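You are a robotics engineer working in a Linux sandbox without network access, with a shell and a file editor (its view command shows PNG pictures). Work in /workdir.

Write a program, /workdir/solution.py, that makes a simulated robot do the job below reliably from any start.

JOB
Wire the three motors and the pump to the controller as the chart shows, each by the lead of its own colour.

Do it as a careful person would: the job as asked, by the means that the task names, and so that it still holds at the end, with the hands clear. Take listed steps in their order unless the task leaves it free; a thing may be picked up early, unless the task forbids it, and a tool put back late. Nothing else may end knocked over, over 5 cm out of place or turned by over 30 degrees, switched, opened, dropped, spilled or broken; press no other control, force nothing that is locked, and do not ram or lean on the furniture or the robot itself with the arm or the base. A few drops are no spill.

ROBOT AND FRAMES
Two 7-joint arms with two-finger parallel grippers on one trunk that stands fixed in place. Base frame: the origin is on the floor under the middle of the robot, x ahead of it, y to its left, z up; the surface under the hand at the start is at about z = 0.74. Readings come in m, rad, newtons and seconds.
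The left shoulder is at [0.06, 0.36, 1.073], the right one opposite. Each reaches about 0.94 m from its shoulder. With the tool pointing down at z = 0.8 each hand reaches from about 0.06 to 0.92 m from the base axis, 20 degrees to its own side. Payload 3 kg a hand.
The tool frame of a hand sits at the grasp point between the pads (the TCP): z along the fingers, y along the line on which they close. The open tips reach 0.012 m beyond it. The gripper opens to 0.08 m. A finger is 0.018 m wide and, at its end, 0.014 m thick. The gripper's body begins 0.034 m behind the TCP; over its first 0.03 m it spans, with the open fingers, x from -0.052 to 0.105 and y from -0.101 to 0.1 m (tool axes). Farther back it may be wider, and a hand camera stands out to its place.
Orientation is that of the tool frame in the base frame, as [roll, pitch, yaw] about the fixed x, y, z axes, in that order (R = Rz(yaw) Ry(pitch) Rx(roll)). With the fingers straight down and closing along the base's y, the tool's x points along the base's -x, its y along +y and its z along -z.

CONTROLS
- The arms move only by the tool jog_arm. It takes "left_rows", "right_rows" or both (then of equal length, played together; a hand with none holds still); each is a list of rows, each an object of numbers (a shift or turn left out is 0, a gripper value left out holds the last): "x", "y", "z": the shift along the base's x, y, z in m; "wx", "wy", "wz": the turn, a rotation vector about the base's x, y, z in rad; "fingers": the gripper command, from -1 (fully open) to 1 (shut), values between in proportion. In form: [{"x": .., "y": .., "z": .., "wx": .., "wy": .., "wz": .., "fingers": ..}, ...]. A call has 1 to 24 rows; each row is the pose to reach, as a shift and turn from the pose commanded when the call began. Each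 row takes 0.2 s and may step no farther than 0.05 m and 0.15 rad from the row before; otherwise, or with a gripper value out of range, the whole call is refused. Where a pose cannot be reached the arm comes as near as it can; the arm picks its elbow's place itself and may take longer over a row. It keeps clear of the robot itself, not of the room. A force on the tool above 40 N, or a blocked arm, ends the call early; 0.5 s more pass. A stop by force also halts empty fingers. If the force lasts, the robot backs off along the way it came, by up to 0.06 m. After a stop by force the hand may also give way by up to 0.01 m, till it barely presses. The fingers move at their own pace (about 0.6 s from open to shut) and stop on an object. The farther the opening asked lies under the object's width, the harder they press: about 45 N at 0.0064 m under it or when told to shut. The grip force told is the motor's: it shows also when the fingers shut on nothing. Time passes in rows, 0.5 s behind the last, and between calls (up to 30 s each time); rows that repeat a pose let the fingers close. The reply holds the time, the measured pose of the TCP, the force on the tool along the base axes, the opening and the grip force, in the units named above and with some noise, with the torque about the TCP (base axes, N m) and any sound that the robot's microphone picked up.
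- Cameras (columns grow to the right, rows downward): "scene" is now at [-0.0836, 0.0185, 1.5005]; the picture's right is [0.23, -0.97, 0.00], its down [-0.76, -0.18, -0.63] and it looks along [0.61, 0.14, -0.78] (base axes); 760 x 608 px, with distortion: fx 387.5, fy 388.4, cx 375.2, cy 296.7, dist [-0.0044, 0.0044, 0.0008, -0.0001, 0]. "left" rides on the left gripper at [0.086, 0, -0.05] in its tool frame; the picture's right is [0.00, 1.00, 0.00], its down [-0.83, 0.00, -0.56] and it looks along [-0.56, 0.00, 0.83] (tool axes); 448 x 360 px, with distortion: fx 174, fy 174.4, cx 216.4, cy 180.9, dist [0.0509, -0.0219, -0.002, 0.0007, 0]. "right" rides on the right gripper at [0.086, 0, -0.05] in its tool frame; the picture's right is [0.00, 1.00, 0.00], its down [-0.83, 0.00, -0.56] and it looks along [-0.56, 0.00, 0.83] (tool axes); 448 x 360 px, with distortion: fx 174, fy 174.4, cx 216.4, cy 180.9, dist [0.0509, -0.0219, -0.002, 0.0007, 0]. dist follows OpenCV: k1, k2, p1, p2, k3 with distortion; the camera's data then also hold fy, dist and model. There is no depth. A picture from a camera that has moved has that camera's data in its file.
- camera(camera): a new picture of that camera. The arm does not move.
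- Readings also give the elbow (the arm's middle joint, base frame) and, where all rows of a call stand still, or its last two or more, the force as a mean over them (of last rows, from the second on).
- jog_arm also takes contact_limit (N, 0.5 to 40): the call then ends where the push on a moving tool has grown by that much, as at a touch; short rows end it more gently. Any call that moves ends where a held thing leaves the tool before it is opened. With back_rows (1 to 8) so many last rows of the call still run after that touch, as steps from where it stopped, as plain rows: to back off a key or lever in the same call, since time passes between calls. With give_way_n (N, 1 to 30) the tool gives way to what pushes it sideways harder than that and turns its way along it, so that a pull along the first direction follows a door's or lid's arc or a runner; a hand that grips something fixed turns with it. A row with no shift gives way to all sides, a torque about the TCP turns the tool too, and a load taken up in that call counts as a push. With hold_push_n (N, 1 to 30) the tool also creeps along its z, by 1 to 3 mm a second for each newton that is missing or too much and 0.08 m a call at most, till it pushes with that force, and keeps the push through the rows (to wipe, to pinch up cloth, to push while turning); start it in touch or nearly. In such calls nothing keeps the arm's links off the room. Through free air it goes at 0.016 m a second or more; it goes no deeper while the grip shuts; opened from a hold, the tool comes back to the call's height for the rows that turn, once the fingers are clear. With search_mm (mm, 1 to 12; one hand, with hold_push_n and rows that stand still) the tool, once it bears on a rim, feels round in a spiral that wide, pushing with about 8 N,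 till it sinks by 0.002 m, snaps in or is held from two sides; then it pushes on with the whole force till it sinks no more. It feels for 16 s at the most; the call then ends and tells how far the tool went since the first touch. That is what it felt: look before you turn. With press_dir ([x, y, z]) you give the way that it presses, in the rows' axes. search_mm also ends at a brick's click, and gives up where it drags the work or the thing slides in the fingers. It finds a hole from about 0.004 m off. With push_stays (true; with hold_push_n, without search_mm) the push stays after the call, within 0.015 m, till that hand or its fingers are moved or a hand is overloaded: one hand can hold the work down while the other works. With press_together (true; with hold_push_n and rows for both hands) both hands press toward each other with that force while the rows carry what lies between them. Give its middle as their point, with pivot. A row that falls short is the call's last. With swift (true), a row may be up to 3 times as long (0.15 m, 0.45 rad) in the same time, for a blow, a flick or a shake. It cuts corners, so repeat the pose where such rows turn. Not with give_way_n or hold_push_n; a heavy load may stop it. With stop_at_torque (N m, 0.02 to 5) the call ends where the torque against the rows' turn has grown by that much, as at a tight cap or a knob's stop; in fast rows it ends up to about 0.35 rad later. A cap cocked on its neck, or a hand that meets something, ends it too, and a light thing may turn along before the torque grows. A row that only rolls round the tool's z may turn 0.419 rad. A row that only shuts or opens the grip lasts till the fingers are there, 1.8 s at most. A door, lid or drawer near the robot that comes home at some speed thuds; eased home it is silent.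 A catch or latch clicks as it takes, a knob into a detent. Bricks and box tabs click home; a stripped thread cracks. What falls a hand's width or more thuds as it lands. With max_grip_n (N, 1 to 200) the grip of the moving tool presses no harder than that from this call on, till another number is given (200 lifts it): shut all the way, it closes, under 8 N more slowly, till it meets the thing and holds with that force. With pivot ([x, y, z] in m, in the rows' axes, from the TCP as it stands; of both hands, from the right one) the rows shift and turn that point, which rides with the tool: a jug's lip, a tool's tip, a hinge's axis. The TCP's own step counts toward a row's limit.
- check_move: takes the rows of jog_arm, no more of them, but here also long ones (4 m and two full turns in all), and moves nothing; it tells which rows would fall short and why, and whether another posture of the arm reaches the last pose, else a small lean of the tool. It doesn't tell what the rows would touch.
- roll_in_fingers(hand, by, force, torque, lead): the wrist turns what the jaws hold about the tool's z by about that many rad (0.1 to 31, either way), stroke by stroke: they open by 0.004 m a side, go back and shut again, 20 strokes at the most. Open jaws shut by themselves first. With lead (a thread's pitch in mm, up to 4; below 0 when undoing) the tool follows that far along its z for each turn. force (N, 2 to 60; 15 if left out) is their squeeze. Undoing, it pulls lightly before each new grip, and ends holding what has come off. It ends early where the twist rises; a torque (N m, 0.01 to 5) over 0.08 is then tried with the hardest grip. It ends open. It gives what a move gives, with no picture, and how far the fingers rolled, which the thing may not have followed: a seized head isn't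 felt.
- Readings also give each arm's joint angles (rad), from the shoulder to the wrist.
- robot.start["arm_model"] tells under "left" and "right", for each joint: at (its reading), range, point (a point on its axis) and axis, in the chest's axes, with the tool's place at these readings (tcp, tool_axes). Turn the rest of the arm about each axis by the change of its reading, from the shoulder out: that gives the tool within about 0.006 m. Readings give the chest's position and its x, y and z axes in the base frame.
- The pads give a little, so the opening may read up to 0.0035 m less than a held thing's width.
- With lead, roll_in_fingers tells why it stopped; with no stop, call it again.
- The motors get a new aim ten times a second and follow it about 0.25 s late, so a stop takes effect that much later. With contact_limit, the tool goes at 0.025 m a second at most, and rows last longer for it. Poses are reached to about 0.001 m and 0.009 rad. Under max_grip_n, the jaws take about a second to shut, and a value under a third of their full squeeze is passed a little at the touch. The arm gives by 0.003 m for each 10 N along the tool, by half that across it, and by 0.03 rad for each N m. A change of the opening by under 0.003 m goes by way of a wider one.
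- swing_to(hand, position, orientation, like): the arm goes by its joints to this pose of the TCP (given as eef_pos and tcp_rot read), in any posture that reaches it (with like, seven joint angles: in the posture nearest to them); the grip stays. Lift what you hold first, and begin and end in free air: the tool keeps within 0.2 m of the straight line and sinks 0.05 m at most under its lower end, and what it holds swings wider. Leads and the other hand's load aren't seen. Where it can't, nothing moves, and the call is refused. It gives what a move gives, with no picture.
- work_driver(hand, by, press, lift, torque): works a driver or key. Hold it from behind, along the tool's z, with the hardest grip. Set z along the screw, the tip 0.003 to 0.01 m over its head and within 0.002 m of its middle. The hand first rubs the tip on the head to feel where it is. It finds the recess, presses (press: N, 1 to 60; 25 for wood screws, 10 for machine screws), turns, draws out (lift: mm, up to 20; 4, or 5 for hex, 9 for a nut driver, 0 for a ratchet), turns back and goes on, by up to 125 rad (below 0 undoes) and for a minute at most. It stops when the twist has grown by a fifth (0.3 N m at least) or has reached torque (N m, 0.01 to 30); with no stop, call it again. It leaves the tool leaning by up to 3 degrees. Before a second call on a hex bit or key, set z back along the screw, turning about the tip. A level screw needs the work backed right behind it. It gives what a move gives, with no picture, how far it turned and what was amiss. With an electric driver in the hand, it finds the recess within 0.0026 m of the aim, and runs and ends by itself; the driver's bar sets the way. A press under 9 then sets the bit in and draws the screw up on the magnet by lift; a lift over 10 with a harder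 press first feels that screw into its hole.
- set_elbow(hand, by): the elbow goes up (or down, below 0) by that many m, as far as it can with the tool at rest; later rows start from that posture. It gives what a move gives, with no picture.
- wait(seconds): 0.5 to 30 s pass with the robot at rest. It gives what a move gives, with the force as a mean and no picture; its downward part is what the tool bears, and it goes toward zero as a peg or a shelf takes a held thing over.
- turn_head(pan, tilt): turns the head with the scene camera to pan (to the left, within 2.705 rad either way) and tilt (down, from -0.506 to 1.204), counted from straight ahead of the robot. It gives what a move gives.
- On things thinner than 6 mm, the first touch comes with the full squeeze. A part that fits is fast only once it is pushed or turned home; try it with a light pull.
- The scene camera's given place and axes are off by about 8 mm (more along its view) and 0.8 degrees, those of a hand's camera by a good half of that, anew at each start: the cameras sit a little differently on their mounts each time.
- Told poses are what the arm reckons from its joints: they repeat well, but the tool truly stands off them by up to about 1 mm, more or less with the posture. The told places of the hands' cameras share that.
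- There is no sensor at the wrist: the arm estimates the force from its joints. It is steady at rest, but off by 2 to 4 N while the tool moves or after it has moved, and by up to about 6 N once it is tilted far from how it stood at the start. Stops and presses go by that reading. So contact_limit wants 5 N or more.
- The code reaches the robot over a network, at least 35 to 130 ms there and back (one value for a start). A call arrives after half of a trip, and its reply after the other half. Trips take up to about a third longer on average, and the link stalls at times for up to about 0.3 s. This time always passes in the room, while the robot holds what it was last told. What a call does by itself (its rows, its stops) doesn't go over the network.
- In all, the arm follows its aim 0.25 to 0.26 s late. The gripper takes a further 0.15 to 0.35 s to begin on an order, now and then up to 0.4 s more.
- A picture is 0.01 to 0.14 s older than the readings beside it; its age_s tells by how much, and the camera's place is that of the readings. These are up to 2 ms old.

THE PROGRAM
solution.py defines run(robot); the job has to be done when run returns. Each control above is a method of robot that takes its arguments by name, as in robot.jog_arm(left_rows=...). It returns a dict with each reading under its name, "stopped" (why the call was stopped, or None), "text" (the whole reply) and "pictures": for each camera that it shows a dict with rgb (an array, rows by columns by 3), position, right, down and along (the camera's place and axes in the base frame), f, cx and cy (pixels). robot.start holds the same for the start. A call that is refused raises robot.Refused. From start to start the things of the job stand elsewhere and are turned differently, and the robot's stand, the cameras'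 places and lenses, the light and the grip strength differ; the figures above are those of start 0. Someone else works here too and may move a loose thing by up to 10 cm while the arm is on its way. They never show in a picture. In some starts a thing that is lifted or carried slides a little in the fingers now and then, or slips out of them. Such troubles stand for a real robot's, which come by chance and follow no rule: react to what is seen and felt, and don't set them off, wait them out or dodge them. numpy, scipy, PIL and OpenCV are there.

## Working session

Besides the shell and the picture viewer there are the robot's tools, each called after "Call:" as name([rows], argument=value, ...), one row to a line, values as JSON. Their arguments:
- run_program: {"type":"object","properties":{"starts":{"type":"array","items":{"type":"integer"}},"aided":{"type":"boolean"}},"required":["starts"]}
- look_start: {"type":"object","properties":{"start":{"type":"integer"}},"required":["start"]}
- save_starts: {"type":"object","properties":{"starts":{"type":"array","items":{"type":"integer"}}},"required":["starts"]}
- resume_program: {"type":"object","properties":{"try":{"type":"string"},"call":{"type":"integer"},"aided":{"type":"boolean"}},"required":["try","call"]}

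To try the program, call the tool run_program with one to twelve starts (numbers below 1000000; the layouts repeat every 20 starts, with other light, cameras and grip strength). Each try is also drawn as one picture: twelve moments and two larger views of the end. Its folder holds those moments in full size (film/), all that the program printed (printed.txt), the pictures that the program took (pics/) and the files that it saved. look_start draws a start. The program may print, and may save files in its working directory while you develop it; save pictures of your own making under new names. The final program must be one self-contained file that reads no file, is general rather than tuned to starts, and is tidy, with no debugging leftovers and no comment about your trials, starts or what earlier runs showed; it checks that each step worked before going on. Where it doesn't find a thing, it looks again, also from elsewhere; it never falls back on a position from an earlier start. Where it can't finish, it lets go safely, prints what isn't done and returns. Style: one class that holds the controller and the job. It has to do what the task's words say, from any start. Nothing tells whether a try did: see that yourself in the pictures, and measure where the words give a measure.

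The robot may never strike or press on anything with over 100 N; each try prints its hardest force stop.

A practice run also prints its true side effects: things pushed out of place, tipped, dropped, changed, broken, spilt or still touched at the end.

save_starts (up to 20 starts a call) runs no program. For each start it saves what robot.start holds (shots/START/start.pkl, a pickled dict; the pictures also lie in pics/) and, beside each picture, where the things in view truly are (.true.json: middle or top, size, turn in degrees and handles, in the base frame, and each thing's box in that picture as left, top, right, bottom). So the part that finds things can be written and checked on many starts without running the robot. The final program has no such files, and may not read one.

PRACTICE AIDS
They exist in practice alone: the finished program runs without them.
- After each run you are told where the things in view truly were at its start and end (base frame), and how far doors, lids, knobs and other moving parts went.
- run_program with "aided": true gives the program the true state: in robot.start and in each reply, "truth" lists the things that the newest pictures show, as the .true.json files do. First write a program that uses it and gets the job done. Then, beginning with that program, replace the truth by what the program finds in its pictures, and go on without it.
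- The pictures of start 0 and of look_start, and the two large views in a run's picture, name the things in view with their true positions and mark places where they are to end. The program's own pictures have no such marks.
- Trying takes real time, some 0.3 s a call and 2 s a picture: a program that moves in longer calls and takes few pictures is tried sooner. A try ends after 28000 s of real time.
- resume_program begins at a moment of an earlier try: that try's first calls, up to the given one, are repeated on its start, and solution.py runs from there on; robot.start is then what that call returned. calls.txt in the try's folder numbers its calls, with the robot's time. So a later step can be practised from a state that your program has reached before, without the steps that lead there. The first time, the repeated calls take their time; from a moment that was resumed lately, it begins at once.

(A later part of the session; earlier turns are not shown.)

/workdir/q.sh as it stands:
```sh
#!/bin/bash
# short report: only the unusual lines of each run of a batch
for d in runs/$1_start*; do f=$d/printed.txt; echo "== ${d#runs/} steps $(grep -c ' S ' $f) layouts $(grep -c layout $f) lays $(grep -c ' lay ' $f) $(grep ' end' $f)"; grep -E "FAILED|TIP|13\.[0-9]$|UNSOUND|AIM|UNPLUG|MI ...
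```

Call:
run_program(starts=[39,44,45,48,50,33,34,36,37,38])

```text
start 39: the program ran to its end; ended at 602 s after 327 calls; force stops 0; side effects: none; picture: runs/017_start39/film.png
truly, at the start (base frame, m): red lead middle [0.522, 0.223, 0.742]; red plug middle [0.454, 0.097, 0.747], turned 160.0 degrees; red plug middle [0.496, 0.082, 0.747], turned 160.0 degrees; blue lead middle [0.624, -0.187, 0.742]; blue plug middle [0.57, -0.061, 0.747], turned 27.0 degrees; blue plug middle [0.609, -0.041, 0.747], turned 27.0 degrees; yellow lead middle [0.661, 0.158, 0.769]; yellow plug middle [0.586, 0.044, 0.747], turned 160.0 degrees; yellow plug middle [0.628, 0.029, 0.747], turned 160.0 degrees; green lead middle [0.415, -0.124, 0.742]; green plug middle [0.439, 0.017, 0.747], turned -19.0 degrees; green plug middle [0.481, 0.003, 0.747], turned -19.0 degrees
truly, at the end (base frame, m): red lead middle [0.547, 0.164, 0.758]; red plug middle [0.668, 0.028, 0.785], turned -90.0 degrees; red plug middle [0.668, 0.3, 0.785], turned -90.0 degrees; blue lead middle [0.54, 0.078, 0.758]; blue plug middle [0.668, 0.19, 0.785], turned -90.0 degrees; blue plug middle [0.668, -0.044, 0.785], turned -90.0 degrees; yellow lead middle [0.549, -0.06, 0.76]; yellow plug middle [0.668, -0.17, 0.785], turned -91.0 degrees; yellow plug middle [0.668, 0.064, 0.785], turned -89.0 degrees; green lead middle [0.55, -0.12, 0.763]; green plug middle [0.668, -0.008, 0.785], turned -90.0 degrees; green plug middle [0.668, -0.28, 0.785], turned -90.0 degrees

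start 44: the program ran to its end; ended at 545 s after 311 calls; force stops 0; side effects: none; picture: runs/017_start44/film.png
truly, at the start (base frame, m): red lead middle [0.411, 0.21, 0.742]; red plug middle [0.399, 0.067, 0.747], turned -176.0 degrees; red plug middle [0.443, 0.071, 0.747], turned -176.0 degrees; blue lead middle [0.551, -0.102, 0.742]; blue plug middle [0.536, 0.041, 0.747], turned -3.0 degrees; blue plug middle [0.58, 0.038, 0.747], turned -3.0 degrees; yellow lead middle [0.578, 0.304, 0.742]; yellow plug middle [0.514, 0.183, 0.747], turned 148.0 degrees; yellow plug middle [0.552, 0.16, 0.747], turned 148.0 degrees; green lead middle [0.483, -0.168, 0.742]; green plug middle [0.419, -0.04, 0.747], turned 19.0 degrees; green plug middle [0.461, -0.026, 0.747], turned 19.0 degrees
truly, at the end (base frame, m): red lead middle [0.497, 0.212, 0.758]; red plug middle [0.617, 0.077, 0.785], turned -88.0 degrees; red plug middle [0.618, 0.349, 0.785], turned -89.0 degrees; blue lead middle [0.49, 0.131, 0.758]; blue plug middle [0.617, 0.24, 0.784], turned -91.0 degrees; blue plug middle [0.617, 0.006, 0.786], turned -91.0 degrees; yellow lead middle [0.492, -0.017, 0.759]; yellow plug middle [0.618, -0.12, 0.785], turned -90.0 degrees; yellow plug middle [0.618, 0.114, 0.786], turned -90.0 degrees; green lead middle [0.496, -0.094, 0.76]; green plug middle [0.618, 0.042, 0.785], turned -90.0 degrees; green plug middle [0.618, -0.23, 0.785], turned -91.0 degrees

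start 45: the program ran to its end; ended at 578 s after 321 calls; force stops 0; side effects: none; picture: runs/017_start45/film.png
truly, at the start (base frame, m): red lead middle [0.575, 0.36, 0.742]; red plug middle [0.506, 0.235, 0.747], turned 160.0 degrees; red plug middle [0.547, 0.22, 0.747], turned 160.0 degrees; blue lead middle [0.653, -0.221, 0.742]; blue plug middle [0.63, -0.08, 0.747], turned 0.0 degrees; blue plug middle [0.674, -0.08, 0.747], turned 0.0 degrees; yellow lead middle [0.667, 0.263, 0.742]; yellow plug middle [0.636, 0.124, 0.747], turned 176.0 degrees; yellow plug middle [0.68, 0.121, 0.747], turned 176.0 degrees; green lead middle [0.507, -0.222, 0.742]; green plug middle [0.491, -0.08, 0.747], turned -2.0 degrees; green plug middle [0.535, -0.082, 0.747], turned -2.0 degrees
truly, at the end (base frame, m): red lead middle [0.596, 0.217, 0.758]; red plug middle [0.718, 0.078, 0.785], turned -90.0 degrees; red plug middle [0.718, 0.35, 0.785], turned -90.0 degrees; blue lead middle [0.591, 0.12, 0.756]; blue plug middle [0.718, 0.24, 0.785], turned -90.0 degrees; blue plug middle [0.718, 0.006, 0.785], turned -91.0 degrees; yellow lead middle [0.591, -0.004, 0.757]; yellow plug middle [0.718, -0.12, 0.785], turned -90.0 degrees; yellow plug middle [0.718, 0.114, 0.785], turned -90.0 degrees; green lead middle [0.597, -0.093, 0.758]; green plug middle [0.718, 0.042, 0.785], turned -90.0 degrees; green plug middle [0.718, -0.23, 0.785], turned -91.0 degrees

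start 48: the program ran to its end; ended at 1303 s after 795 calls; force stops 0; side effects: none; picture: runs/017_start48/film.png
truly, at the start (base frame, m): red lead middle [0.493, 0.288, 0.743]; red plug middle [0.406, 0.175, 0.747], turned 151.0 degrees; red plug middle [0.445, 0.153, 0.747], turned 151.0 degrees; blue lead middle [0.528, -0.069, 0.742]; blue plug middle [0.557, 0.071, 0.747], turned -20.0 degrees; blue plug middle [0.598, 0.055, 0.747], turned -21.0 degrees; yellow lead middle [0.562, 0.362, 0.743]; yellow plug middle [0.557, 0.22, 0.747], turned -177.0 degrees; yellow plug middle [0.6, 0.223, 0.747], turned -173.0 degrees; green lead middle [0.436, -0.159, 0.742]; green plug middle [0.432, -0.016, 0.747], turned -7.0 degrees; green plug middle [0.476, -0.021, 0.747], turned -7.0 degrees
truly, at the end (base frame, m): red lead middle [0.452, 0.318, 0.754]; red plug middle [0.509, 0.17, 0.75], turned -109.0 degrees; red plug middle [0.617, 0.399, 0.785], turned -87.0 degrees; blue lead middle [0.492, 0.166, 0.755]; blue plug middle [0.618, 0.289, 0.785], turned -88.0 degrees; blue plug middle [0.618, 0.056, 0.785], turned -89.0 degrees; yellow lead middle [0.498, 0.055, 0.758]; yellow plug middle [0.618, 0.164, 0.785], turned 90.0 degrees; yellow plug middle [0.618, -0.07, 0.785], turned 90.0 degrees; green lead middle [0.503, -0.022, 0.763]; green plug middle [0.618, 0.092, 0.785], turned -90.0 degrees; green plug middle [0.618, -0.18, 0.785], turned -90.0 degrees

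start 50: the program ran to its end; ended at 526 s after 297 calls; force stops 0; side effects: none; picture: runs/017_start50/film.png
truly, at the start (base frame, m): red lead middle [0.64, 0.197, 0.743]; red plug middle [0.555, 0.077, 0.747], turned 151.0 degrees; red plug middle [0.597, 0.065, 0.747], turned 155.0 degrees; blue lead middle [0.741, -0.228, 0.742]; blue plug middle [0.684, -0.107, 0.747], turned 32.0 degrees; blue plug middle [0.721, -0.083, 0.747], turned 32.0 degrees; yellow lead middle [0.698, 0.137, 0.743]; yellow plug middle [0.662, 0.0, 0.747], turned 173.0 degrees; yellow plug middle [0.705, -0.007, 0.747], turned 173.0 degrees; green lead middle [0.601, -0.214, 0.742]; green plug middle [0.581, -0.073, 0.747], turned -1.0 degrees; green plug middle [0.625, -0.073, 0.747], turned -1.0 degrees
truly, at the end (base frame, m): red lead middle [0.657, 0.157, 0.766]; red plug middle [0.768, 0.028, 0.785], turned -90.0 degrees; red plug middle [0.768, 0.3, 0.785], turned -90.0 degrees; blue lead middle [0.647, 0.102, 0.76]; blue plug middle [0.768, 0.19, 0.785], turned -90.0 degrees; blue plug middle [0.768, -0.044, 0.785], turned -90.0 degrees; yellow lead middle [0.639, -0.049, 0.758]; yellow plug middle [0.768, -0.17, 0.785], turned -90.0 degrees; yellow plug middle [0.768, 0.064, 0.785], turned -89.0 degrees; green lead middle [0.646, -0.143, 0.759]; green plug middle [0.768, -0.008, 0.785], turned -90.0 degrees; green plug middle [0.768, -0.28, 0.785], turned -91.0 degrees

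start 33: the program ran to its end; ended at 520 s after 296 calls; force stops 0; side effects: none; picture: runs/017_start33/film.png
truly, at the start (base frame, m): red lead middle [0.457, 0.27, 0.742]; red plug middle [0.447, 0.127, 0.747], turned -175.0 degrees; red plug middle [0.49, 0.131, 0.747], turned -175.0 degrees; blue lead middle [0.603, -0.155, 0.742]; blue plug middle [0.545, -0.031, 0.747], turned 28.0 degrees; blue plug middle [0.584, -0.01, 0.747], turned 28.0 degrees; yellow lead middle [0.544, 0.205, 0.742]; yellow plug middle [0.501, 0.065, 0.747], turned -172.0 degrees; yellow plug middle [0.545, 0.071, 0.747], turned -172.0 degrees; green lead middle [0.404, -0.161, 0.74]; green plug middle [0.444, -0.024, 0.747], turned -25.0 degrees; green plug middle [0.484, -0.043, 0.747], turned -25.0 degrees
truly, at the end (base frame, m): red lead middle [0.547, 0.214, 0.758]; red plug middle [0.668, 0.078, 0.785], turned -90.0 degrees; red plug middle [0.668, 0.35, 0.785], turned -90.0 degrees; blue lead middle [0.541, 0.135, 0.758]; blue plug middle [0.668, 0.24, 0.785], turned -90.0 degrees; blue plug middle [0.667, 0.007, 0.785], turned -93.0 degrees; yellow lead middle [0.541, 0.007, 0.758]; yellow plug middle [0.668, -0.12, 0.785], turned -90.0 degrees; yellow plug middle [0.668, 0.114, 0.785], turned -90.0 degrees; green lead middle [0.547, -0.093, 0.759]; green plug middle [0.668, 0.042, 0.785], turned -90.0 degrees; green plug middle [0.668, -0.23, 0.785], turned -90.0 degrees

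start 34: the program ran to its end; ended at 488 s after 271 calls; force stops 0; side effects: none; picture: runs/017_start34/film.png
truly, at the start (base frame, m): red lead middle [0.543, 0.232, 0.742]; red plug middle [0.532, 0.09, 0.747], turned -175.0 degrees; red plug middle [0.576, 0.093, 0.747], turned -175.0 degrees; blue lead middle [0.656, -0.308, 0.742]; blue plug middle [0.645, -0.165, 0.747], turned -4.0 degrees; blue plug middle [0.689, -0.168, 0.747], turned -4.0 degrees; yellow lead middle [0.618, 0.136, 0.742]; yellow plug middle [0.563, 0.002, 0.747], turned 173.0 degrees; yellow plug middle [0.607, -0.003, 0.747], turned 173.0 degrees; green lead middle [0.515, -0.334, 0.742]; green plug middle [0.514, -0.191, 0.747], turned -9.0 degrees; green plug middle [0.558, -0.197, 0.747], turned -9.0 degrees
truly, at the end (base frame, m): red lead middle [0.597, 0.115, 0.759]; red plug middle [0.718, -0.022, 0.785], turned -90.0 degrees; red plug middle [0.718, 0.25, 0.785], turned -90.0 degrees; blue lead middle [0.59, 0.023, 0.758]; blue plug middle [0.718, 0.14, 0.784], turned -90.0 degrees; blue plug middle [0.718, -0.094, 0.786], turned -90.0 degrees; yellow lead middle [0.592, -0.094, 0.757]; yellow plug middle [0.718, -0.22, 0.785], turned -90.0 degrees; yellow plug middle [0.718, 0.014, 0.785], turned -90.0 degrees; green lead middle [0.597, -0.193, 0.757]; green plug middle [0.718, -0.058, 0.785], turned -90.0 degrees; green plug middle [0.718, -0.33, 0.785], turned -90.0 degrees

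start 36: the program ran to its end; ended at 683 s after 366 calls; force stops 0; side effects: none; picture: runs/017_start36/film.png
truly, at the start (base frame, m): red lead middle [0.473, 0.138, 0.742]; red plug middle [0.513, 0.001, 0.747], turned -155.0 degrees; red plug middle [0.553, 0.02, 0.747], turned -155.0 degrees; blue lead middle [0.609, -0.249, 0.742]; blue plug middle [0.644, -0.11, 0.747], turned -23.0 degrees; blue plug middle [0.684, -0.127, 0.747], turned -23.0 degrees; yellow lead middle [0.677, 0.211, 0.742]; yellow plug middle [0.642, 0.072, 0.747], turned 175.0 degrees; yellow plug middle [0.686, 0.068, 0.747], turned 175.0 degrees; green lead middle [0.481, -0.304, 0.742]; green plug middle [0.527, -0.168, 0.747], turned -28.0 degrees; green plug middle [0.566, -0.189, 0.747], turned -28.0 degrees
truly, at the end (base frame, m): red lead middle [0.597, 0.116, 0.756]; red plug middle [0.718, -0.021, 0.785], turned -91.0 degrees; red plug middle [0.718, 0.25, 0.785], turned -90.0 degrees; blue lead middle [0.589, 0.034, 0.756]; blue plug middle [0.718, 0.14, 0.784], turned -90.0 degrees; blue plug middle [0.717, -0.093, 0.785], turned -94.0 degrees; yellow lead middle [0.59, -0.105, 0.759]; yellow plug middle [0.718, -0.22, 0.785], turned -90.0 degrees; yellow plug middle [0.718, 0.014, 0.785], turned -90.0 degrees; green lead middle [0.596, -0.194, 0.757]; green plug middle [0.718, -0.058, 0.785], turned -90.0 degrees; green plug middle [0.718, -0.33, 0.785], turned -90.0 degrees

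start 37: the program ran to its end; ended at 519 s after 272 calls; force stops 0; side effects: none; picture: runs/017_start37/film.png
truly, at the start (base frame, m): red lead middle [0.312, 0.215, 0.742]; red plug middle [0.347, 0.076, 0.747], turned -157.0 degrees; red plug middle [0.387, 0.093, 0.747], turned -157.0 degrees; blue lead middle [0.43, -0.265, 0.742]; blue plug middle [0.455, -0.124, 0.747], turned -19.0 degrees; blue plug middle [0.496, -0.138, 0.747], turned -19.0 degrees; yellow lead middle [0.515, 0.121, 0.742]; yellow plug middle [0.461, -0.005, 0.747], turned 154.0 degrees; yellow plug middle [0.5, -0.024, 0.747], turned 154.0 degrees; green lead middle [0.394, -0.152, 0.742]; green plug middle [0.368, -0.021, 0.747], turned 19.0 degrees; green plug middle [0.409, -0.007, 0.747], turned 19.0 degrees; wiring chart middle [0.821, -0.093, 0.873], turned -91.0 degrees
truly, at the end (base frame, m): red lead middle [0.447, 0.115, 0.757]; red plug middle [0.568, -0.022, 0.785], turned -91.0 degrees; red plug middle [0.568, 0.25, 0.785], turned -90.0 degrees; blue lead middle [0.44, 0.027, 0.758]; blue plug middle [0.568, 0.14, 0.785], turned -90.0 degrees; blue plug middle [0.568, -0.094, 0.785], turned -90.0 degrees; yellow lead middle [0.441, -0.112, 0.757]; yellow plug middle [0.568, -0.22, 0.785], turned -90.0 degrees; yellow plug middle [0.568, 0.014, 0.785], turned -90.0 degrees; green lead middle [0.447, -0.186, 0.758]; green plug middle [0.568, -0.057, 0.785], turned -91.0 degrees; green plug middle [0.568, -0.33, 0.785], turned -90.0 degrees

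start 38: the program ran to its end; ended at 538 s after 311 calls; force stops 0; side effects: none; picture: runs/017_start38/film.png
truly, at the start (base frame, m): red lead middle [0.503, 0.119, 0.742]; red plug middle [0.513, -0.023, 0.747], turned -167.0 degrees; red plug middle [0.556, -0.013, 0.747], turned -167.0 degrees; blue lead middle [0.663, -0.311, 0.742]; blue plug middle [0.604, -0.188, 0.747], turned 29.0 degrees; blue plug middle [0.642, -0.167, 0.747], turned 29.0 degrees; yellow lead middle [0.696, 0.082, 0.742]; yellow plug middle [0.643, -0.041, 0.747], turned 149.0 degrees; yellow plug middle [0.681, -0.064, 0.747], turned 149.0 degrees; green lead middle [0.506, -0.316, 0.742]; green plug middle [0.495, -0.174, 0.747], turned -4.0 degrees; green plug middle [0.539, -0.177, 0.747], turned -4.0 degrees
truly, at the end (base frame, m): red lead middle [0.597, 0.065, 0.759]; red plug middle [0.718, -0.073, 0.785], turned -89.0 degrees; red plug middle [0.718, 0.2, 0.785], turned -89.0 degrees; blue lead middle [0.591, -0.016, 0.758]; blue plug middle [0.718, 0.09, 0.785], turned -90.0 degrees; blue plug middle [0.718, -0.144, 0.785], turned -90.0 degrees; yellow lead middle [0.592, -0.168, 0.76]; yellow plug middle [0.718, -0.27, 0.785], turned -90.0 degrees; yellow plug middle [0.718, -0.036, 0.785], turned -90.0 degrees; green lead middle [0.596, -0.244, 0.76]; green plug middle [0.718, -0.108, 0.785], turned -90.0 degrees; green plug middle [0.718, -0.38, 0.785], turned -91.0 degrees
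```

```bash
cd /workdir && ls && ./q.sh 017 2>&1 | head -200
```

```text
base_dev.py
e1.py
e2.py
e3.py
e4.py
e5.py
e6.py
e7.py
e8.py
e9.py
ed.py
flt.py
ih.py
l.sh
lib.py
mk.sh
mont.py
off.py
ov.py
p.sh
pics
pv.py
q.sh
runs
shots
show.py
solution.py
src
src_012
st.py
st2.py
start0
t1.py
t10.py
t2.py
t3.py
t4.py
t5.py
t6.py
t7.py
t8.py
t9.py
v
== 017_start33 steps 10 layouts 3 lays 1 #149    ~ None ['SHORT row 4 (row 4: joint 1, 7 at its end (1 is at the shoulder); short by 0.013 m and 0.122 rad)'] (152,-81,415)
#296 end
#12    ~ SWING [-2.7  0.9  2.1  2.6 -0.8  1.2  0. ] [-0.  -0.6 -0.6  2.7 -0.4  1.  -0.3]
#149    ~ None ['SHORT row 4 (row 4: joint 1, 7 at its end (1 is at the shoulder); short by 0.013 m and 0.122 rad)'] (152,-81,415)
#226    ~ touch  (177,12,28)
#230  grasp y R t180 s-0.17 ti-0.30 c1.6 (177,11) FAILED -1.0
== 017_start34 steps 9 layouts 2 lays 1 #271 end
== 017_start36 steps 13 layouts 5 lays 4 #366 end
#13    ~ SWING [-2.7  0.9  2.1  2.6 -0.8  1.2  0. ] [-0.2 -0.5 -0.5  2.7 -0.3  0.9 -0.4]
#53    ~ the held thing left the tool; the commanded pose is now the  ['heard: thud'] (173,54,188)
#226    ~ None ['heard: pop'] (230,213,38)
#292    ~ SWING [-2.6  1.   2.   2.6 -0.9  1.3  0.1] [-0.2 -0.5 -0.5  2.7 -0.3  0.9 -0.4]
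#327   UNSOUND f0.68[0.0 0.3 -0.3 24] (74,90,71)
== 017_start37 steps 9 layouts 3 lays 1 #272 end
== 017_start38 steps 10 layouts 2 lays 2 #311 end
#15    ~ SWING [-2.7  0.9  2.1  2.6 -0.8  1.2  0. ] [-0.2 -0.5 -0.5  2.7 -0.3  0.9 -0.4]
== 017_start39 steps 12 layouts 3 lays 4 #327 end
#96  grasp y R t0 ti0.12 c0.0 (132,-11) 13.3
#165   UNSOUND f0.81[-4.6 -0.4 1.5 -0] (80,53,78)
== 017_start44 steps 11 layouts 2 lays 3 #311 end
#21    ~ SWING [-2.7  0.9  2.1  2.6 -0.8  1.2  0. ] [ 0.  -0.6 -0.7  2.7 -0.4  1.  -0.3]
#136   UNSOUND f0.84[-4.2 -0.0 -1.4 2] (80,216,79)
== 017_start45 steps 11 layouts 3 lays 3 #321 end
#13    ~ SWING [-2.7  0.9  2.1  2.6 -0.8  1.2  0. ] [-0.  -0.6 -0.6  2.7 -0.4  1.  -0.3]
#248   UNSOUND f0.80[-6.8 1.5 -0.8 -0] (81,325,81)
== 017_start48 steps 31 layouts 5 lays 11 #795 end
#62   UNSOUND f0.78[-5.2 -1.4 0.2 0] (79,324,78)
#94   UNSOUND f0.78[-5.2 -1.2 -0.0 1] (81,52,78)
#151  grasp r L t0 ti0.27 c0.7 (202,-21) 13.4
#166  grasp r L t0 ti0.12 c0.0 (145,-46) 13.4
#166  TIP
#176  grasp r L t0 ti0.12 c2.0 (151,-52) 13.4
#194    ~ SWING [ 1.9  0.6 -2.5  2.7  0.4  1.  -0.9] [-0.2 -0.5 -0.4  2.7 -0.2  0.9 -0.5]
#201  grasp r L t0 ti0.00 fl5 c1.4 (124,79) 13.5
#201  TIP
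#215  grasp r L t0 s-0.17 ti0.12 c2.9 (127,67) 13.5
#215  TIP
#233  grasp r L t0 ti0.12 c4.0 (125,71) FAILED 21.5
== 017_start50 steps 11 layouts 2 lays 3 #297 end
#12    ~ SWING [-2.7  0.9  2.1  2.6 -0.8  1.2  0. ] [ 0.1 -0.6 -0.7  2.7 -0.5  1.  -0.3]
#29    ~ SWING [ 1.9  0.6 -2.5  2.7  0.4  1.  -0.9] [ 0.1 -0.6 -0.7  2.7 -0.5  1.  -0.3]
#255  grasp b L t0 ti0.27 fl5 c3.7 (217,-3) 13.4
```

```bash
cd /workdir && wc -l src/*.py && cat src/c_job.py
```

```text
  420 src/a_vision.py
  345 src/b_control.py
  500 src/c_job.py
   79 src/x_dev.py
   86 src/x_exp.py
    8 src/x_peek.py
   28 src/x_survey.py
   19 src/x_wrist.py
    4 src/z_run.py
 1489 total

    def open_sockets(self, colour=None):
        return [socket for socket in self.sockets if not socket.filled and colour in (None, socket.colour)]

    def mate(self, socket):
        """The socket at the other end of the same lead."""
        return next(other for other in self.sockets if other.colour == socket.colour and other is not socket)

    def home(self, hand, socket):
        """The plug as it sits in a socket, by the measure of one hand."""
        return Record(colour=socket.colour, centre=socket.places[hand] - BODY[1, 0] * self.inward,
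                      axes=self.stand.axes, yaw=yaw_of(self.inward))

    # ------------------------------------------------------------ finding plugs

    def inspect_sockets(self):
        """See which of the plugs that were pushed home sit there."""
        for hand, group in (("right", self.sockets[:2]), ("right", self.sockets[2:6]), ("left", self.sockets[6:])):
            doubtful = [socket for socket in group if socket.grasp]
            middle = np.mean([in_frame(self.stand, socket.centre)[1] for socket in group])
            for aside in (0, 0.04, -0.04):
                if doubtful:
                    self.use(hand)
                    view = self.look_from(hand, self.at_stand(0.05, middle + aside, 0.13, tilt=-0.1))
                    for socket in doubtful:
                        socket.stand_off = stand_off(view, self.home(hand, socket))
                        socket.filled = socket.stand_off is not None
                    doubtful = [socket for socket in doubtful if not socket.filled]

    def survey_plugs(self):
        """Look over the bench, from more places and from nearer as long as a loose plug is missing."""
        grid = in_world(self.stand, lattice(WORK_AREA, 0.001).reshape(321, -1, 3))
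        places = [(0.11, left, 0.18) for left in (0, 0.17, -0.17)]
        places += itertools.product((0.03, 0.15), (0.09, -0.09), [0.115])
        found = []
        for count, place in enumerate(places):
            view = self.look_from(self.active, self.at_stand(*place, tilt=-0.2))
            if count == 0:
                self.overview = view
            found += [plug for plug in find_plugs(view, grid)
                      if plug.score > (0.82 if in_frame(self.stand, plug.centre)[0] < -0.03 else 1.05)]
            self.plugs = []
            for plug in sorted(found, key=attrgetter("score"), reverse=True):
                rivals = [apart(plug, other) for other in self.plugs if other.colour == plug.colour]
                if len(rivals) < len(self.open_sockets(plug.colour)) and min(rivals, default=1) > 0.014:
                    self.plugs.append(plug)
            if sum(plug.score > (1.15 if count < 2 else 0.95) for plug in self.plugs) == len(self.open_sockets()):
                break

    def find_again(self, view, plug):
        """Update a plug from a new picture; false if it is no longer about there."""
        for span in (6, 20):
            seen = match_plug(view, plug.colour, plug.centre, span)
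            if seen.score > (1.25 if span < 10 else 0.87) and min(self.plugs, key=lambda p: apart(p, seen)) is plug:
                vars(plug).update(vars(match_plug(view, plug.colour, seen.centre, 6)))
                return True
        return False

    # ------------------------------------------------------------ planning

    def obstacles(self, target):
        boxes = [(self.stand, box) for box in DEVICES]
        boxes += [(socket, SEATED) for socket in self.sockets if socket.filled]
        return boxes + [(plug, box) for plug in self.plugs if plug is not target for box in (BODY, NOSE, BOOT)]

    def seat_pose(self, hand, plug, grip, socket):
        """The tool pose that has the plug home in the socket, or None if the arm cannot get there."""
        home, square = self.home(hand, socket), Record(**{**vars(grip), "skew": 0})
        seat, start = grip_pose(hand, home, square), grip_pose(hand, plug, grip)
        if seat is not None and abs(seat[3] - start[3] - wrapped(home.yaw - plug.yaw)) < 1:
            return seat
        return None

    def cables_at(self, plug, cables, pose, points, heights):
        """The share of tool points that would come down on a cable at any of the heights."""
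        flat = in_world(tool_frame(pose), points) * [1, 1, 0]
        layers = flat + (self.stand.centre[2] + np.array(heights))[:, None, None] * UP
        return sample(cables, project(plug.view, layers)).mean()

    def entry(self, plug, grasp, cables, obstacles):
        """Where to lower the fingers so that they brush other cables aside, and what that way costs."""
        grip = grasp.grip

        def overhang(pose):
            if in_frame(self.stand, pose[:3])[0] < -0.12:
                return 0.0
            return 40 * self.cables_at(plug, cables, pose, np.vstack([grip.gap, grip.soles]), [0.02, 0.035])

        best, over_plug = grasp.pose, grip.gap[np.abs(grip.gap[:, 1]) < 0.009]
        least = (overhang(best) + 40 * self.cables_at(plug, cables, best, over_plug, [0.014])
                 + 10 * self.cables_at(plug, cables, best, grip.gap, [0.014]))
        for way in (1, -1):
            for distance in np.arange(0.01, 0.055, 0.01):
                pose, cost = shifted(grasp.pose, way * distance * heading(grasp.pose[3])), 0.5 + 60 * distance
                if cost > least or spare_reach(grasp.hand, pose) < 0 or not is_clear(pose, grip.opening, obstacles):
                    break
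                cost += overhang(pose) + 90 * self.cables_at(plug, cables, pose, grip.gap, [0.003, 0.014, 0.03])
                if cost < least:
                    best, least = pose, cost
        return best, least

    def best_grasp(self, plug, grips, obstacles, socket=None, margin=0.0, like=None):
        """The cheapest clear grasp; with a socket, one from which the plug can be pushed into it."""
        cables, best, least = stray_cables(plug), None, np.inf
        misses = [miss for miss in self.misses if miss.colour == plug.colour and apart(miss, plug) < 0.02]
        for grip, hand in itertools.product(grips, socket.places if socket else SIDE):
            if grip.cost >= least:
                break
            pose = grip_pose(hand, plug, grip)
            seat = self.seat_pose(hand, plug, grip, socket) if socket and pose is not None else pose
            if seat is None:
                continue
            cost = grip.cost + 0.1 * (hand != self.active)
            cost += sum(miss.cost for miss in misses if miss.applies(grip))
            cost += 20 * max(0.0, 0.025 - min(spare_reach(hand, pose), spare_reach(hand, seat)))
            cost += 2 * bool(like and (hand != like.hand or abs(pose[3] - like.pose[3]) > 1))
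            cost += self.cables_at(plug, cables, pose, grip.soles, [0.003]) * (40 if grip.floor < 0.004 else 3)
            lowest = in_frame(self.stand, in_world(tool_frame(pose), PALM))[:, 2].min()
            if cost < least and lowest > 0.008 and is_clear(pose, grip.opening, obstacles, margin):
                grasp = Record(hand=hand, grip=grip, pose=pose, seat=seat)
                grasp.entry, risk = self.entry(plug, grasp, cables, obstacles)
                grasp.cost = cost + risk
                if grasp.cost < least:
                    best, least = grasp, grasp.cost
        return best

    def plan_grasp(self, plug, socket=None, like=None):
        """A grasp for wiring the plug to a socket or, without one, just for moving it."""
        grips = SQUARE_GRIPS if socket else CARRYING_GRIPS
        return self.best_grasp(plug, grips, self.obstacles(plug), socket, like=like)

    def clutter(self, spot, length, width):
        """The share of the ground round a spot that is not bare bench."""
        ground = in_world(spot, lattice([[-length, -width, -0.004], [length, width, -0.004]], 0.002))
        return 1 - sample(self.overview.layers["wood"], project(self.overview, ground[None])).mean()

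    def free_spot(self, plug, socket, grasp):
        """The tool pose at which the grasp can lay the plug to be wired from there, or None."""
        obstacles = self.obstacles(plug)
        bend, spots = bend_of(plug), []
        for centre in in_world(self.stand, lattice([[-0.23, -0.27, 0.007], [-0.095, 0.33, 0.007]], 0.015)):
            yaw = plug.yaw + np.clip(wrapped(yaw_of(centre - bend) - plug.yaw), -0.6, 0.6)
            spot = Record(colour=plug.colour, centre=centre, axes=turned(yaw), yaw=yaw, view=self.overview)
            spot.cost = (0.5 * apart(spot, plug) + abs(LEAD_LENGTH / 2 - np.linalg.norm(centre - bend))
                         + self.clutter(spot, 0.024, 0.03))
            if all(apart(spot, other) > (0.025 if other is plug else 0.05) for other in self.plugs):
                spots.append(spot)
        for spot in sorted(spots, key=attrgetter("cost")):
            pose = grip_pose(grasp.hand, spot, grasp.grip)
            if (pose is not None and abs(pose[3] - grasp.pose[3]) < 1
                    and is_clear(pose, grasp.grip.opening, obstacles, 0.004)
                    and self.best_grasp(spot, PLAIN_GRIPS, obstacles, socket, margin=0.012)):
                return pose
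        return None

    def landing(self, socket, gap):
        """A clear place on the bench about so far in front of a socket."""
        aim = np.array([-gap, in_frame(self.stand, socket.centre)[1], 0.007])
        spots = [Record(centre=in_world(self.stand, aim + shift), axes=self.stand.axes, miss=np.linalg.norm(shift))
                 for shift in lattice([[-0.02, -0.08, 0], [0.02, 0.08, 0]], 0.02)]
        return min(spots, key=lambda spot: self.clutter(spot, 0.045, 0.05) + 0.5 * spot.miss).centre

    # ------------------------------------------------------------ handling

    def holds(self, grasp):
        return grasp.grip.widths[0] < self.opening(grasp.hand) < grasp.grip.widths[1]

    def holds_edgewise(self, hand):
        return abs(self.opening(hand) - 2 * BODY[1, 2]) < 0.0015

    def let_go(self, hand, opening):
        self.grip(hand, max(opening, self.opening(hand) + 0.005))
        self.rise(hand, 0.04)

    def note_miss(self, plug, cost, applies=bool):
        """Make some grips, or all of them, dearer on a plug for as long as it lies there."""
        self.misses.append(Record(colour=plug.colour, centre=plug.centre, applies=applies, cost=cost))

    def tip_over(self, plug, grasp):
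        """Roll a plug that stands on its narrow side between the fingers onto its flat."""
        self.grip(grasp.hand, 0.036)
        across = heading(grasp.pose[3] + np.pi / 2) * (-1) ** self.steps[plug.colour]
        for way in (across, -across):
            poses = [shifted(grasp.pose, aside * way + (height - grasp.grip.floor) * UP)
                     for aside, height in ((0.009, 0.004), (0.014, 0.013), (0.02, 0.019), (0.029, 0.021))]
            if all(is_clear(pose, 0.036, self.obstacles(plug), -0.001) for pose in poses):
                self.move(grasp.hand, *poses, contact_limit=8)
                break
        self.rise(grasp.hand, 0.04)

    def close_on(self, plug, grasp):
        """Lower the open fingers at the entry, go to the grasp and shut them; true if they hold."""
        hand, opening = grasp.hand, grasp.grip.opening
        if self.travel(hand, shifted(grasp.entry, 0.025 * UP), LOOK_HEIGHT, opening=opening):
            self.move(hand, grasp.entry, grasp.pose, contact_limit=8)
        if np.linalg.norm(self.tool(hand).centre - grasp.pose[:3]) < 0.003:
            self.grip(hand, 0)
            if self.holds(grasp) or self.holds_edgewise(hand):
                return True
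        self.note_miss(plug, 3, lambda grip: grip.widths == grasp.grip.widths)
        self.let_go(hand, opening)
        return False

    def aim(self, plug, socket, grasp):
        """Plan a grasp anew after a close look from above it; None if the plug or the grasp is gone."""
        for _ in range(3):
            self.use(grasp.hand)
            above = grasp.pose[:3] * [1, 1, 0] + 0.025 * heading(grasp.pose[3]) + (BENCH_Z + LOOK_HEIGHT) * UP
            view = self.look_from(grasp.hand, np.r_[above, grasp.pose[3], min(grasp.pose[4], 0) / 2])
            plug.confirmed = self.find_again(view, plug)
            if not plug.confirmed:
                self.note_miss(plug, 6)
                return None
            grasp, before = self.plan_grasp(plug, socket, like=grasp), grasp
            if not grasp or (grasp.hand == before.hand and abs(grasp.pose[3] - before.pose[3]) < 1):
                break
        return grasp

    def draw_out(self, plug, grasp):
        """Lift a grasped plug in such a way that cables lying on its nose or its tail slide off."""
        nose, hand = heading(plug.yaw), grasp.hand
        brushed = (grasp.pose - grasp.entry)[:3] @ nose
        spine = project(plug.view, in_world(plug, lattice([[-0.045, 0, 0.005], [0.022, 0, 0.005]], 0.002)[None]))
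        crossed = sample(stray_cables(plug), spine)[0] > 0.5
        shifts = [0.01 * UP]
        if brushed > 0.005 or crossed[-9:].any():
            shifts += [0.01 * UP - (max(brushed, 0) + 0.02) * nose]
        shifts += [shifts[-1] + 0.045 * UP]
        if brushed < -0.005 or crossed[:20].any():
            shifts += [0.07 * UP + 0.07 * nose]
        tethers = [socket.centre for socket in self.sockets if socket.filled and socket.colour == plug.colour]
        way = [pose for pose in (shifted(grasp.pose, shift) for shift in shifts)
               if spare_reach(hand, pose) > 0 and is_clear(pose, self.opening(hand), self.obstacles(plug))
               and all(np.linalg.norm(pose[:3] - tether) < LEAD_LENGTH - 0.07 for tether in tethers)]
        if way:
            self.glide(hand, *way, speed=0.06)

    def lay_down(self, grasp, pose, height):
        """Lay the held plug on the bench at a tool pose; a hand that has lost it only draws back."""
        hand = grasp.hand
        if self.opening(hand) > 0.004:
            self.travel(hand, shifted(pose, 0.015 * UP), height, speed=0.1)
        if self.opening(hand) > 0.004:
            self.move(hand, pose, contact_limit=6)
        self.let_go(hand, grasp.grip.opening)

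    def set_aside(self, plug, socket, grasp):
        """Move a grasped plug to where it can be grasped for wiring."""
        spot = self.free_spot(plug, socket, grasp)
        self.lay_down(grasp, grasp.pose if spot is None else spot, 0.05)

    def lay_out(self, grasp, socket):
        """Lift the whole lead by the held plug and lay it down with its free end in the open."""
        hand, landing = grasp.hand, self.landing(self.mate(socket), 0.17)
        turn = 1.7 * np.sign(in_frame(self.mate(socket), socket.centre)[1])
        away = heading(yaw_of(self.inward) + turn)

        def over(distance, height):
            point = landing + distance * away + height * UP
            return within_reach(hand, np.r_[point, grasp.seat[3] + turn, grasp.seat[4]])

        arc = [over(0.48 * np.sin(angle), 0.48 * np.cos(angle)) for angle in (0.1, 0.4, 0.7, 1.05)]
        if not self.glide(hand, shifted(self.pose[hand], 0.1 * UP), over(0, 0.42), speed=0.15):
            return False
        self.move(hand, over(0, LEAD_LENGTH + 0.05), contact_limit=10)
        return self.holds(grasp) and self.glide(hand, *arc, over(0.3, 0.1), speed=0.1)

    def held_plug(self, hand, guess):
        """The held plug as the hand's camera sees it; it and the guess are in the tool frame."""
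        view, tool = self.look(hand), self.tool(hand)
        freedom, best = [0.006, 0.003, 0.006, 0.01, 0.3, 0.02], None
        for shift, pitch in itertools.product((0, 0.003, -0.003), (0, 0.25, -0.25)):
            start = nudged(carried(guess, ORIGIN, tool), np.array([shift, 0, shift, 0, pitch, 0]))
            fitted = fit_plug(view, fit_plug(view, start, freedom), freedom)
            if best is None or fitted.fit > best.fit + 0.05:
                best = fitted
            if best.fit > 0.65:
                break
        body = silhouette(view, best, corners(BODY), 0) > 0
        best.snagged = (view.layers["lead"] - view.layers[best.colour])[body].sum() > 0.04 * body.sum()
        # The pads hide a little of the plug's width, which makes it seem farther off than it is.
        best.centre = best.centre + 0.018 * (view.centre - best.centre)
        return carried(best, tool, ORIGIN)

    def true_seat(self, grasp, socket):
        """The seating pose for the plug as it is seen to lie in the fingers; None if it lies badly."""
        home = self.home(grasp.hand, socket)
        meant = carried(home, tool_frame(grasp.seat), ORIGIN)
        seen = self.held_plug(grasp.hand, meant)
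        if seen.snagged or seen.fit < 0.45:
            return None
        offset, pitch = in_frame(meant, seen.centre), pitch_between(meant, seen)
        if abs(pitch) > 0.4 or np.linalg.norm(offset) > 0.009:
            return None
        plug = nudged(meant, np.r_[offset, 0, pitch, 0])
        for slant in (0, 0.05, -0.05, 0.1, -0.1):
            tool = carried(ORIGIN, plug, nudged(home, np.array([0, 0, NOSE[1, 0] * slant, 0, slant, 0])))
            seat = np.r_[tool.centre, grasp.seat[3], np.arcsin(-tool.axes[2, 0])]
            if is_clear(seat, 0.018, [(self.stand, box) for box in DEVICES], -0.0015):
                return seat
        return None

    def push_home(self, hand, seat):
        """Push the held plug into the socket before it; true if it snapped in, else it is drawn back."""
        before = shifted(seat, -0.017 * self.inward)
        latched = self.latched()
        if self.glide(hand, shifted(before, 0.025 * UP), before, speed=0.07):
            self.move(hand, shifted(seat, 0.002 * self.inward), speed=0.01, contact_limit=10)
            if self.opening(hand) > 0.004:
                self.jog(hand, [self.pose[hand]] * 9, hold_push_n=20, search_mm=5, press_dir=self.inward.tolist())
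        if self.latched() > latched:
            return True
        self.move(hand, shifted(self.pose[hand], -0.017 * self.inward), speed=0.04)
        return False

    def lay_before(self, grasp, socket):
        """Lay the held plug down in front of its socket, pointing at it."""
        spot = self.landing(socket, 0.14 if self.mate(socket).filled else 0.1)
        pose = shifted(grasp.seat, spot - self.home(grasp.hand, socket).centre)
        pose = within_reach(grasp.hand, pose)
        self.lay_down(grasp, pose, 0.075)

    def connect(self, grasp, socket, lay_out):
        """Take the held plug to its socket and push it home, or else put it down again."""
        hand = grasp.hand
        waiting = shifted(grasp.seat, self.stand.axes @ [-0.065, 0.035 * SIDE[hand], 0.025])
        for _ in range(2 if not lay_out or self.lay_out(grasp, socket) else 0):
            arrived = self.travel(hand, waiting, 0.075, speed=0.12)
            seat = self.true_seat(grasp, socket) if arrived and self.holds(grasp) else None
            if seat is None:
                break
            if self.push_home(hand, seat):
                socket.filled = True
                socket.grasp = Record(hand=hand, pose=self.pose[hand], entry=self.pose[hand], seat=self.pose[hand],
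                                      grip=Record(**{**vars(grasp.grip), "opening": 0.023}))
                self.let_go(hand, 0.023)
                return
        self.lay_before(grasp, socket)

    def lift_loop(self, plug, grasp, socket):
        """Lift a half-wired lead's loop clear of the bench's corner, where it could catch."""
        top = bend_of(plug) + 0.05 * heading(plug.yaw) + 0.27 * UP
        if self.near_corner(plug, 0.05) and np.linalg.norm(top - self.mate(socket).centre) < LEAD_LENGTH - 0.05:
            self.move(grasp.hand, within_reach(grasp.hand, np.r_[top, grasp.pose[3:]]),
                      shifted(grasp.seat, 0.16 * UP - 0.1 * self.inward), speed=0.1)

    def press_home(self):
        """Press the plugs in again, the most suspect first, while one is missing by the count of the snaps."""
        wired = sorted((socket for socket in self.sockets if socket.filled), key=lambda socket: -socket.stand_off)
        for socket in wired:
            if self.latched() >= len(wired):
                break
            hand = socket.grasp.hand
            back = shifted(socket.grasp.pose, -max(socket.stand_off + 0.002, 0) * self.inward)
            self.use(hand)
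            if self.close_on(socket, Record(**{**vars(socket.grasp), "pose": back, "entry": back})):
                self.jog(hand, [self.pose[hand]] * 9, hold_push_n=20, search_mm=2, press_dir=self.inward.tolist())
                self.let_go(hand, 0.023)
        self.sounds = ["snap"] * len(wired)

    def begin_again(self, socket):
        """Pull a plug out again so as to draw the lead's other end from where it cannot be grasped."""
        grasp = socket.grasp
        self.use(grasp.hand)
        if self.close_on(socket, grasp):
            self.move(grasp.hand, shifted(grasp.pose, -0.015 * self.inward), contact_limit=30)
            self.glide(grasp.hand, shifted(grasp.pose, 0.025 * UP - 0.02 * self.inward),
                       shifted(grasp.pose, 0.05 * UP - 0.06 * self.inward), speed=0.07)
            socket.filled, self.misses = False, []
            self.connect(grasp, socket, lay_out=True)

    # ------------------------------------------------------------ the job

    def pairings(self, colour):
        """A lead's loose plugs with the sockets that leave its cable uncrossed, the device's end first."""
        plugs = [plug for plug in self.plugs if plug.colour == colour]
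        sockets = self.open_sockets(colour)
        if len(plugs) == 2:
            left = np.cross(UP, plugs[0].axes[:, 0] + plugs[1].axes[:, 0])
            plugs.sort(key=lambda plug: plug.centre @ left)
        pairs = list(zip(plugs, sockets) if len(plugs) == 2 else itertools.product(plugs, sockets))
        return sorted(pairs, key=lambda pair: -apart(pair[1], self.stand))

    def near_corner(self, plug, margin=0.0):
        """Whether the lead's loop lies far out in front of an end of the stand."""
        gap, left, _ = np.abs(in_frame(self.stand, bend_of(plug)))
        return gap > 0.24 - margin and left > 0.27 - margin

    def lies_awry(self, plug, socket):
        """Whether carrying this plug straight to its socket could swing the lead's other end astray."""
        if self.mate(socket).filled:
            return False
        ends = [other for other in self.plugs if other.colour == plug.colour]
        gaps = [-in_frame(self.stand, end.centre)[0] for end in ends if end is not plug]
        return (self.near_corner(plug) or min(gaps, default=0) < 0.11
                or any(np.linalg.norm(bend_of(end) - socket.centre) > 0.37 for end in ends))

    def next_lead(self):
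        """The lead to work on: one that lies on top and whose loop will fall on few of the loose plugs."""
        def harm(first, later):
            a, b = (socket.centre - 0.05 * self.inward for socket in self.sockets if socket.colour == first)
            bend = (a + b) / 2 - 0.18 * self.inward
            loop = np.vstack([np.linspace(a, bend, 30), np.linspace(b, bend, 30)])
            covered = sum(np.exp(-(np.linalg.norm((loop - plug.centre)[:, :2], axis=1).min() / 0.05) ** 2)
                          for plug in self.plugs if plug.colour == later)
            lifted = any(self.lies_awry(*pair) for pair in self.pairings(first)[:1])
            under, over = (lies_over(self.overview, *pair, bench) for pair in ((later, first), (first, later)))
            return covered + 0.7 * under + lifted * (0.3 + 2.5 * (under or over))

        bench = silhouette(self.overview, self.stand, corners(WORK_AREA), 0)
        colours = [colour for colour in COLOURS if self.open_sockets(colour)]
        harms = {pair: harm(*pair) for pair in itertools.permutations(colours, 2)}
        order = min(itertools.permutations(colours),
                    key=lambda order: sum(harms[pair] for pair in itertools.combinations(order, 2)))
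        return min(order, key=lambda colour: (self.steps[colour] // 10, colour != self.current))

    def next_step(self, colour):
        """The best step with a lead, if any: to wire one of its plugs (with a target) or to set it aside."""
        steps = []
        for rank, (plug, socket) in enumerate(self.pairings(colour)):
            for target, bias in ((socket, 5 * rank), (None, 5 * rank + 3)):
                grasp = self.plan_grasp(plug, target)
                if grasp:
                    steps.append(Record(plug=plug, socket=socket, target=target, grasp=grasp, cost=grasp.cost + bias))
        for step in sorted(steps, key=attrgetter("cost")):
            if step.target or self.free_spot(step.plug, step.socket, step.grasp) is not None:
                return step
        return None

    def carry_out(self, step, grasp):
        """Wire a grasped plug, or put it down better if it is not held well enough for that."""
        plug, socket = step.plug, step.socket
        edgewise = step.target and self.holds_edgewise(grasp.hand)
        if edgewise and (abs(wrapped(plug.yaw - yaw_of(self.inward))) < 0.6 or not self.mate(socket).filled):
            self.note_miss(plug, 2)
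            self.tip_over(plug, grasp)
            return
        self.draw_out(plug, grasp)
        if edgewise:
            self.lay_before(grasp, socket)
        elif not step.target or not self.holds(grasp):
            self.set_aside(plug, socket, grasp)
        elif self.true_seat(grasp, socket) is not None:
            if self.mate(socket).filled:
                self.lift_loop(plug, grasp, socket)
            self.connect(grasp, socket, self.lies_awry(plug, socket))
        else:
            self.set_aside(plug, socket, grasp)
            plug.centre = np.r_[self.pose[grasp.hand][:2], plug.centre[2]]
            self.note_miss(plug, 3, lambda grip: grip.turn == grasp.grip.turn and grip.tilt in (0, grasp.grip.tilt))

    def advance(self, colour):
        """Take the next step with a lead."""
        wired = [socket for socket in self.sockets if socket.colour == colour and socket.filled]
        step = self.next_step(colour)
        self.current = colour
        self.steps[colour] += 1
        if wired and (step.cost > 10 if step else self.steps[colour] % 2):
            self.begin_again(wired[0])
            return
        grasp = step and self.aim(step.plug, step.target, step.grasp)
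        if step and step.plug.confirmed and (not grasp or grasp.cost > step.grasp.cost + 2):
            step = self.next_step(colour)
            grasp = step and self.aim(step.plug, step.target, step.grasp)
        if grasp and self.close_on(step.plug, grasp):
            self.carry_out(step, grasp)

    def free_hand(self):
        """Put down whatever the working hand still holds."""
        hand = self.active
        self.take(self.robot.wait(seconds=0.5))
        self.adopt_measured(hand)
        if self.reply[hand + "_finger_force"] > 5:
            gap = -in_frame(self.stand, self.pose[hand][:3])[0]
            self.move(hand, shifted(self.pose[hand], min(gap - 0.12, 0) * self.inward), contact_limit=25)
            self.move(hand, np.r_[self.pose[hand][:2], BENCH_Z + 0.015, self.pose[hand][3:]], contact_limit=6)
            self.let_go(hand, 0.034)

    def wire(self):
        for _ in range(80):
            pops = self.heard("pop")
            try:
                self.survey_plugs()
                self.advance(self.next_lead())
            except self.robot.Refused:
                self.free_hand()
            if self.heard("pop") > pops or self.steps.get(self.current, 0) % 7 == 6 or not self.open_sockets():
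                self.inspect_sockets()
                self.press_home()
            if all(self.steps[socket.colour] == 20 for socket in self.open_sockets()):
                break

    def run(self):
        if self.survey_stand():
            self.wire()
            for socket in self.open_sockets():
                print(f"Not done: a {socket.colour} socket has no plug in it.")
        else:
            print("Not done: the sockets could not be found.")
        self.park(self.active)
```

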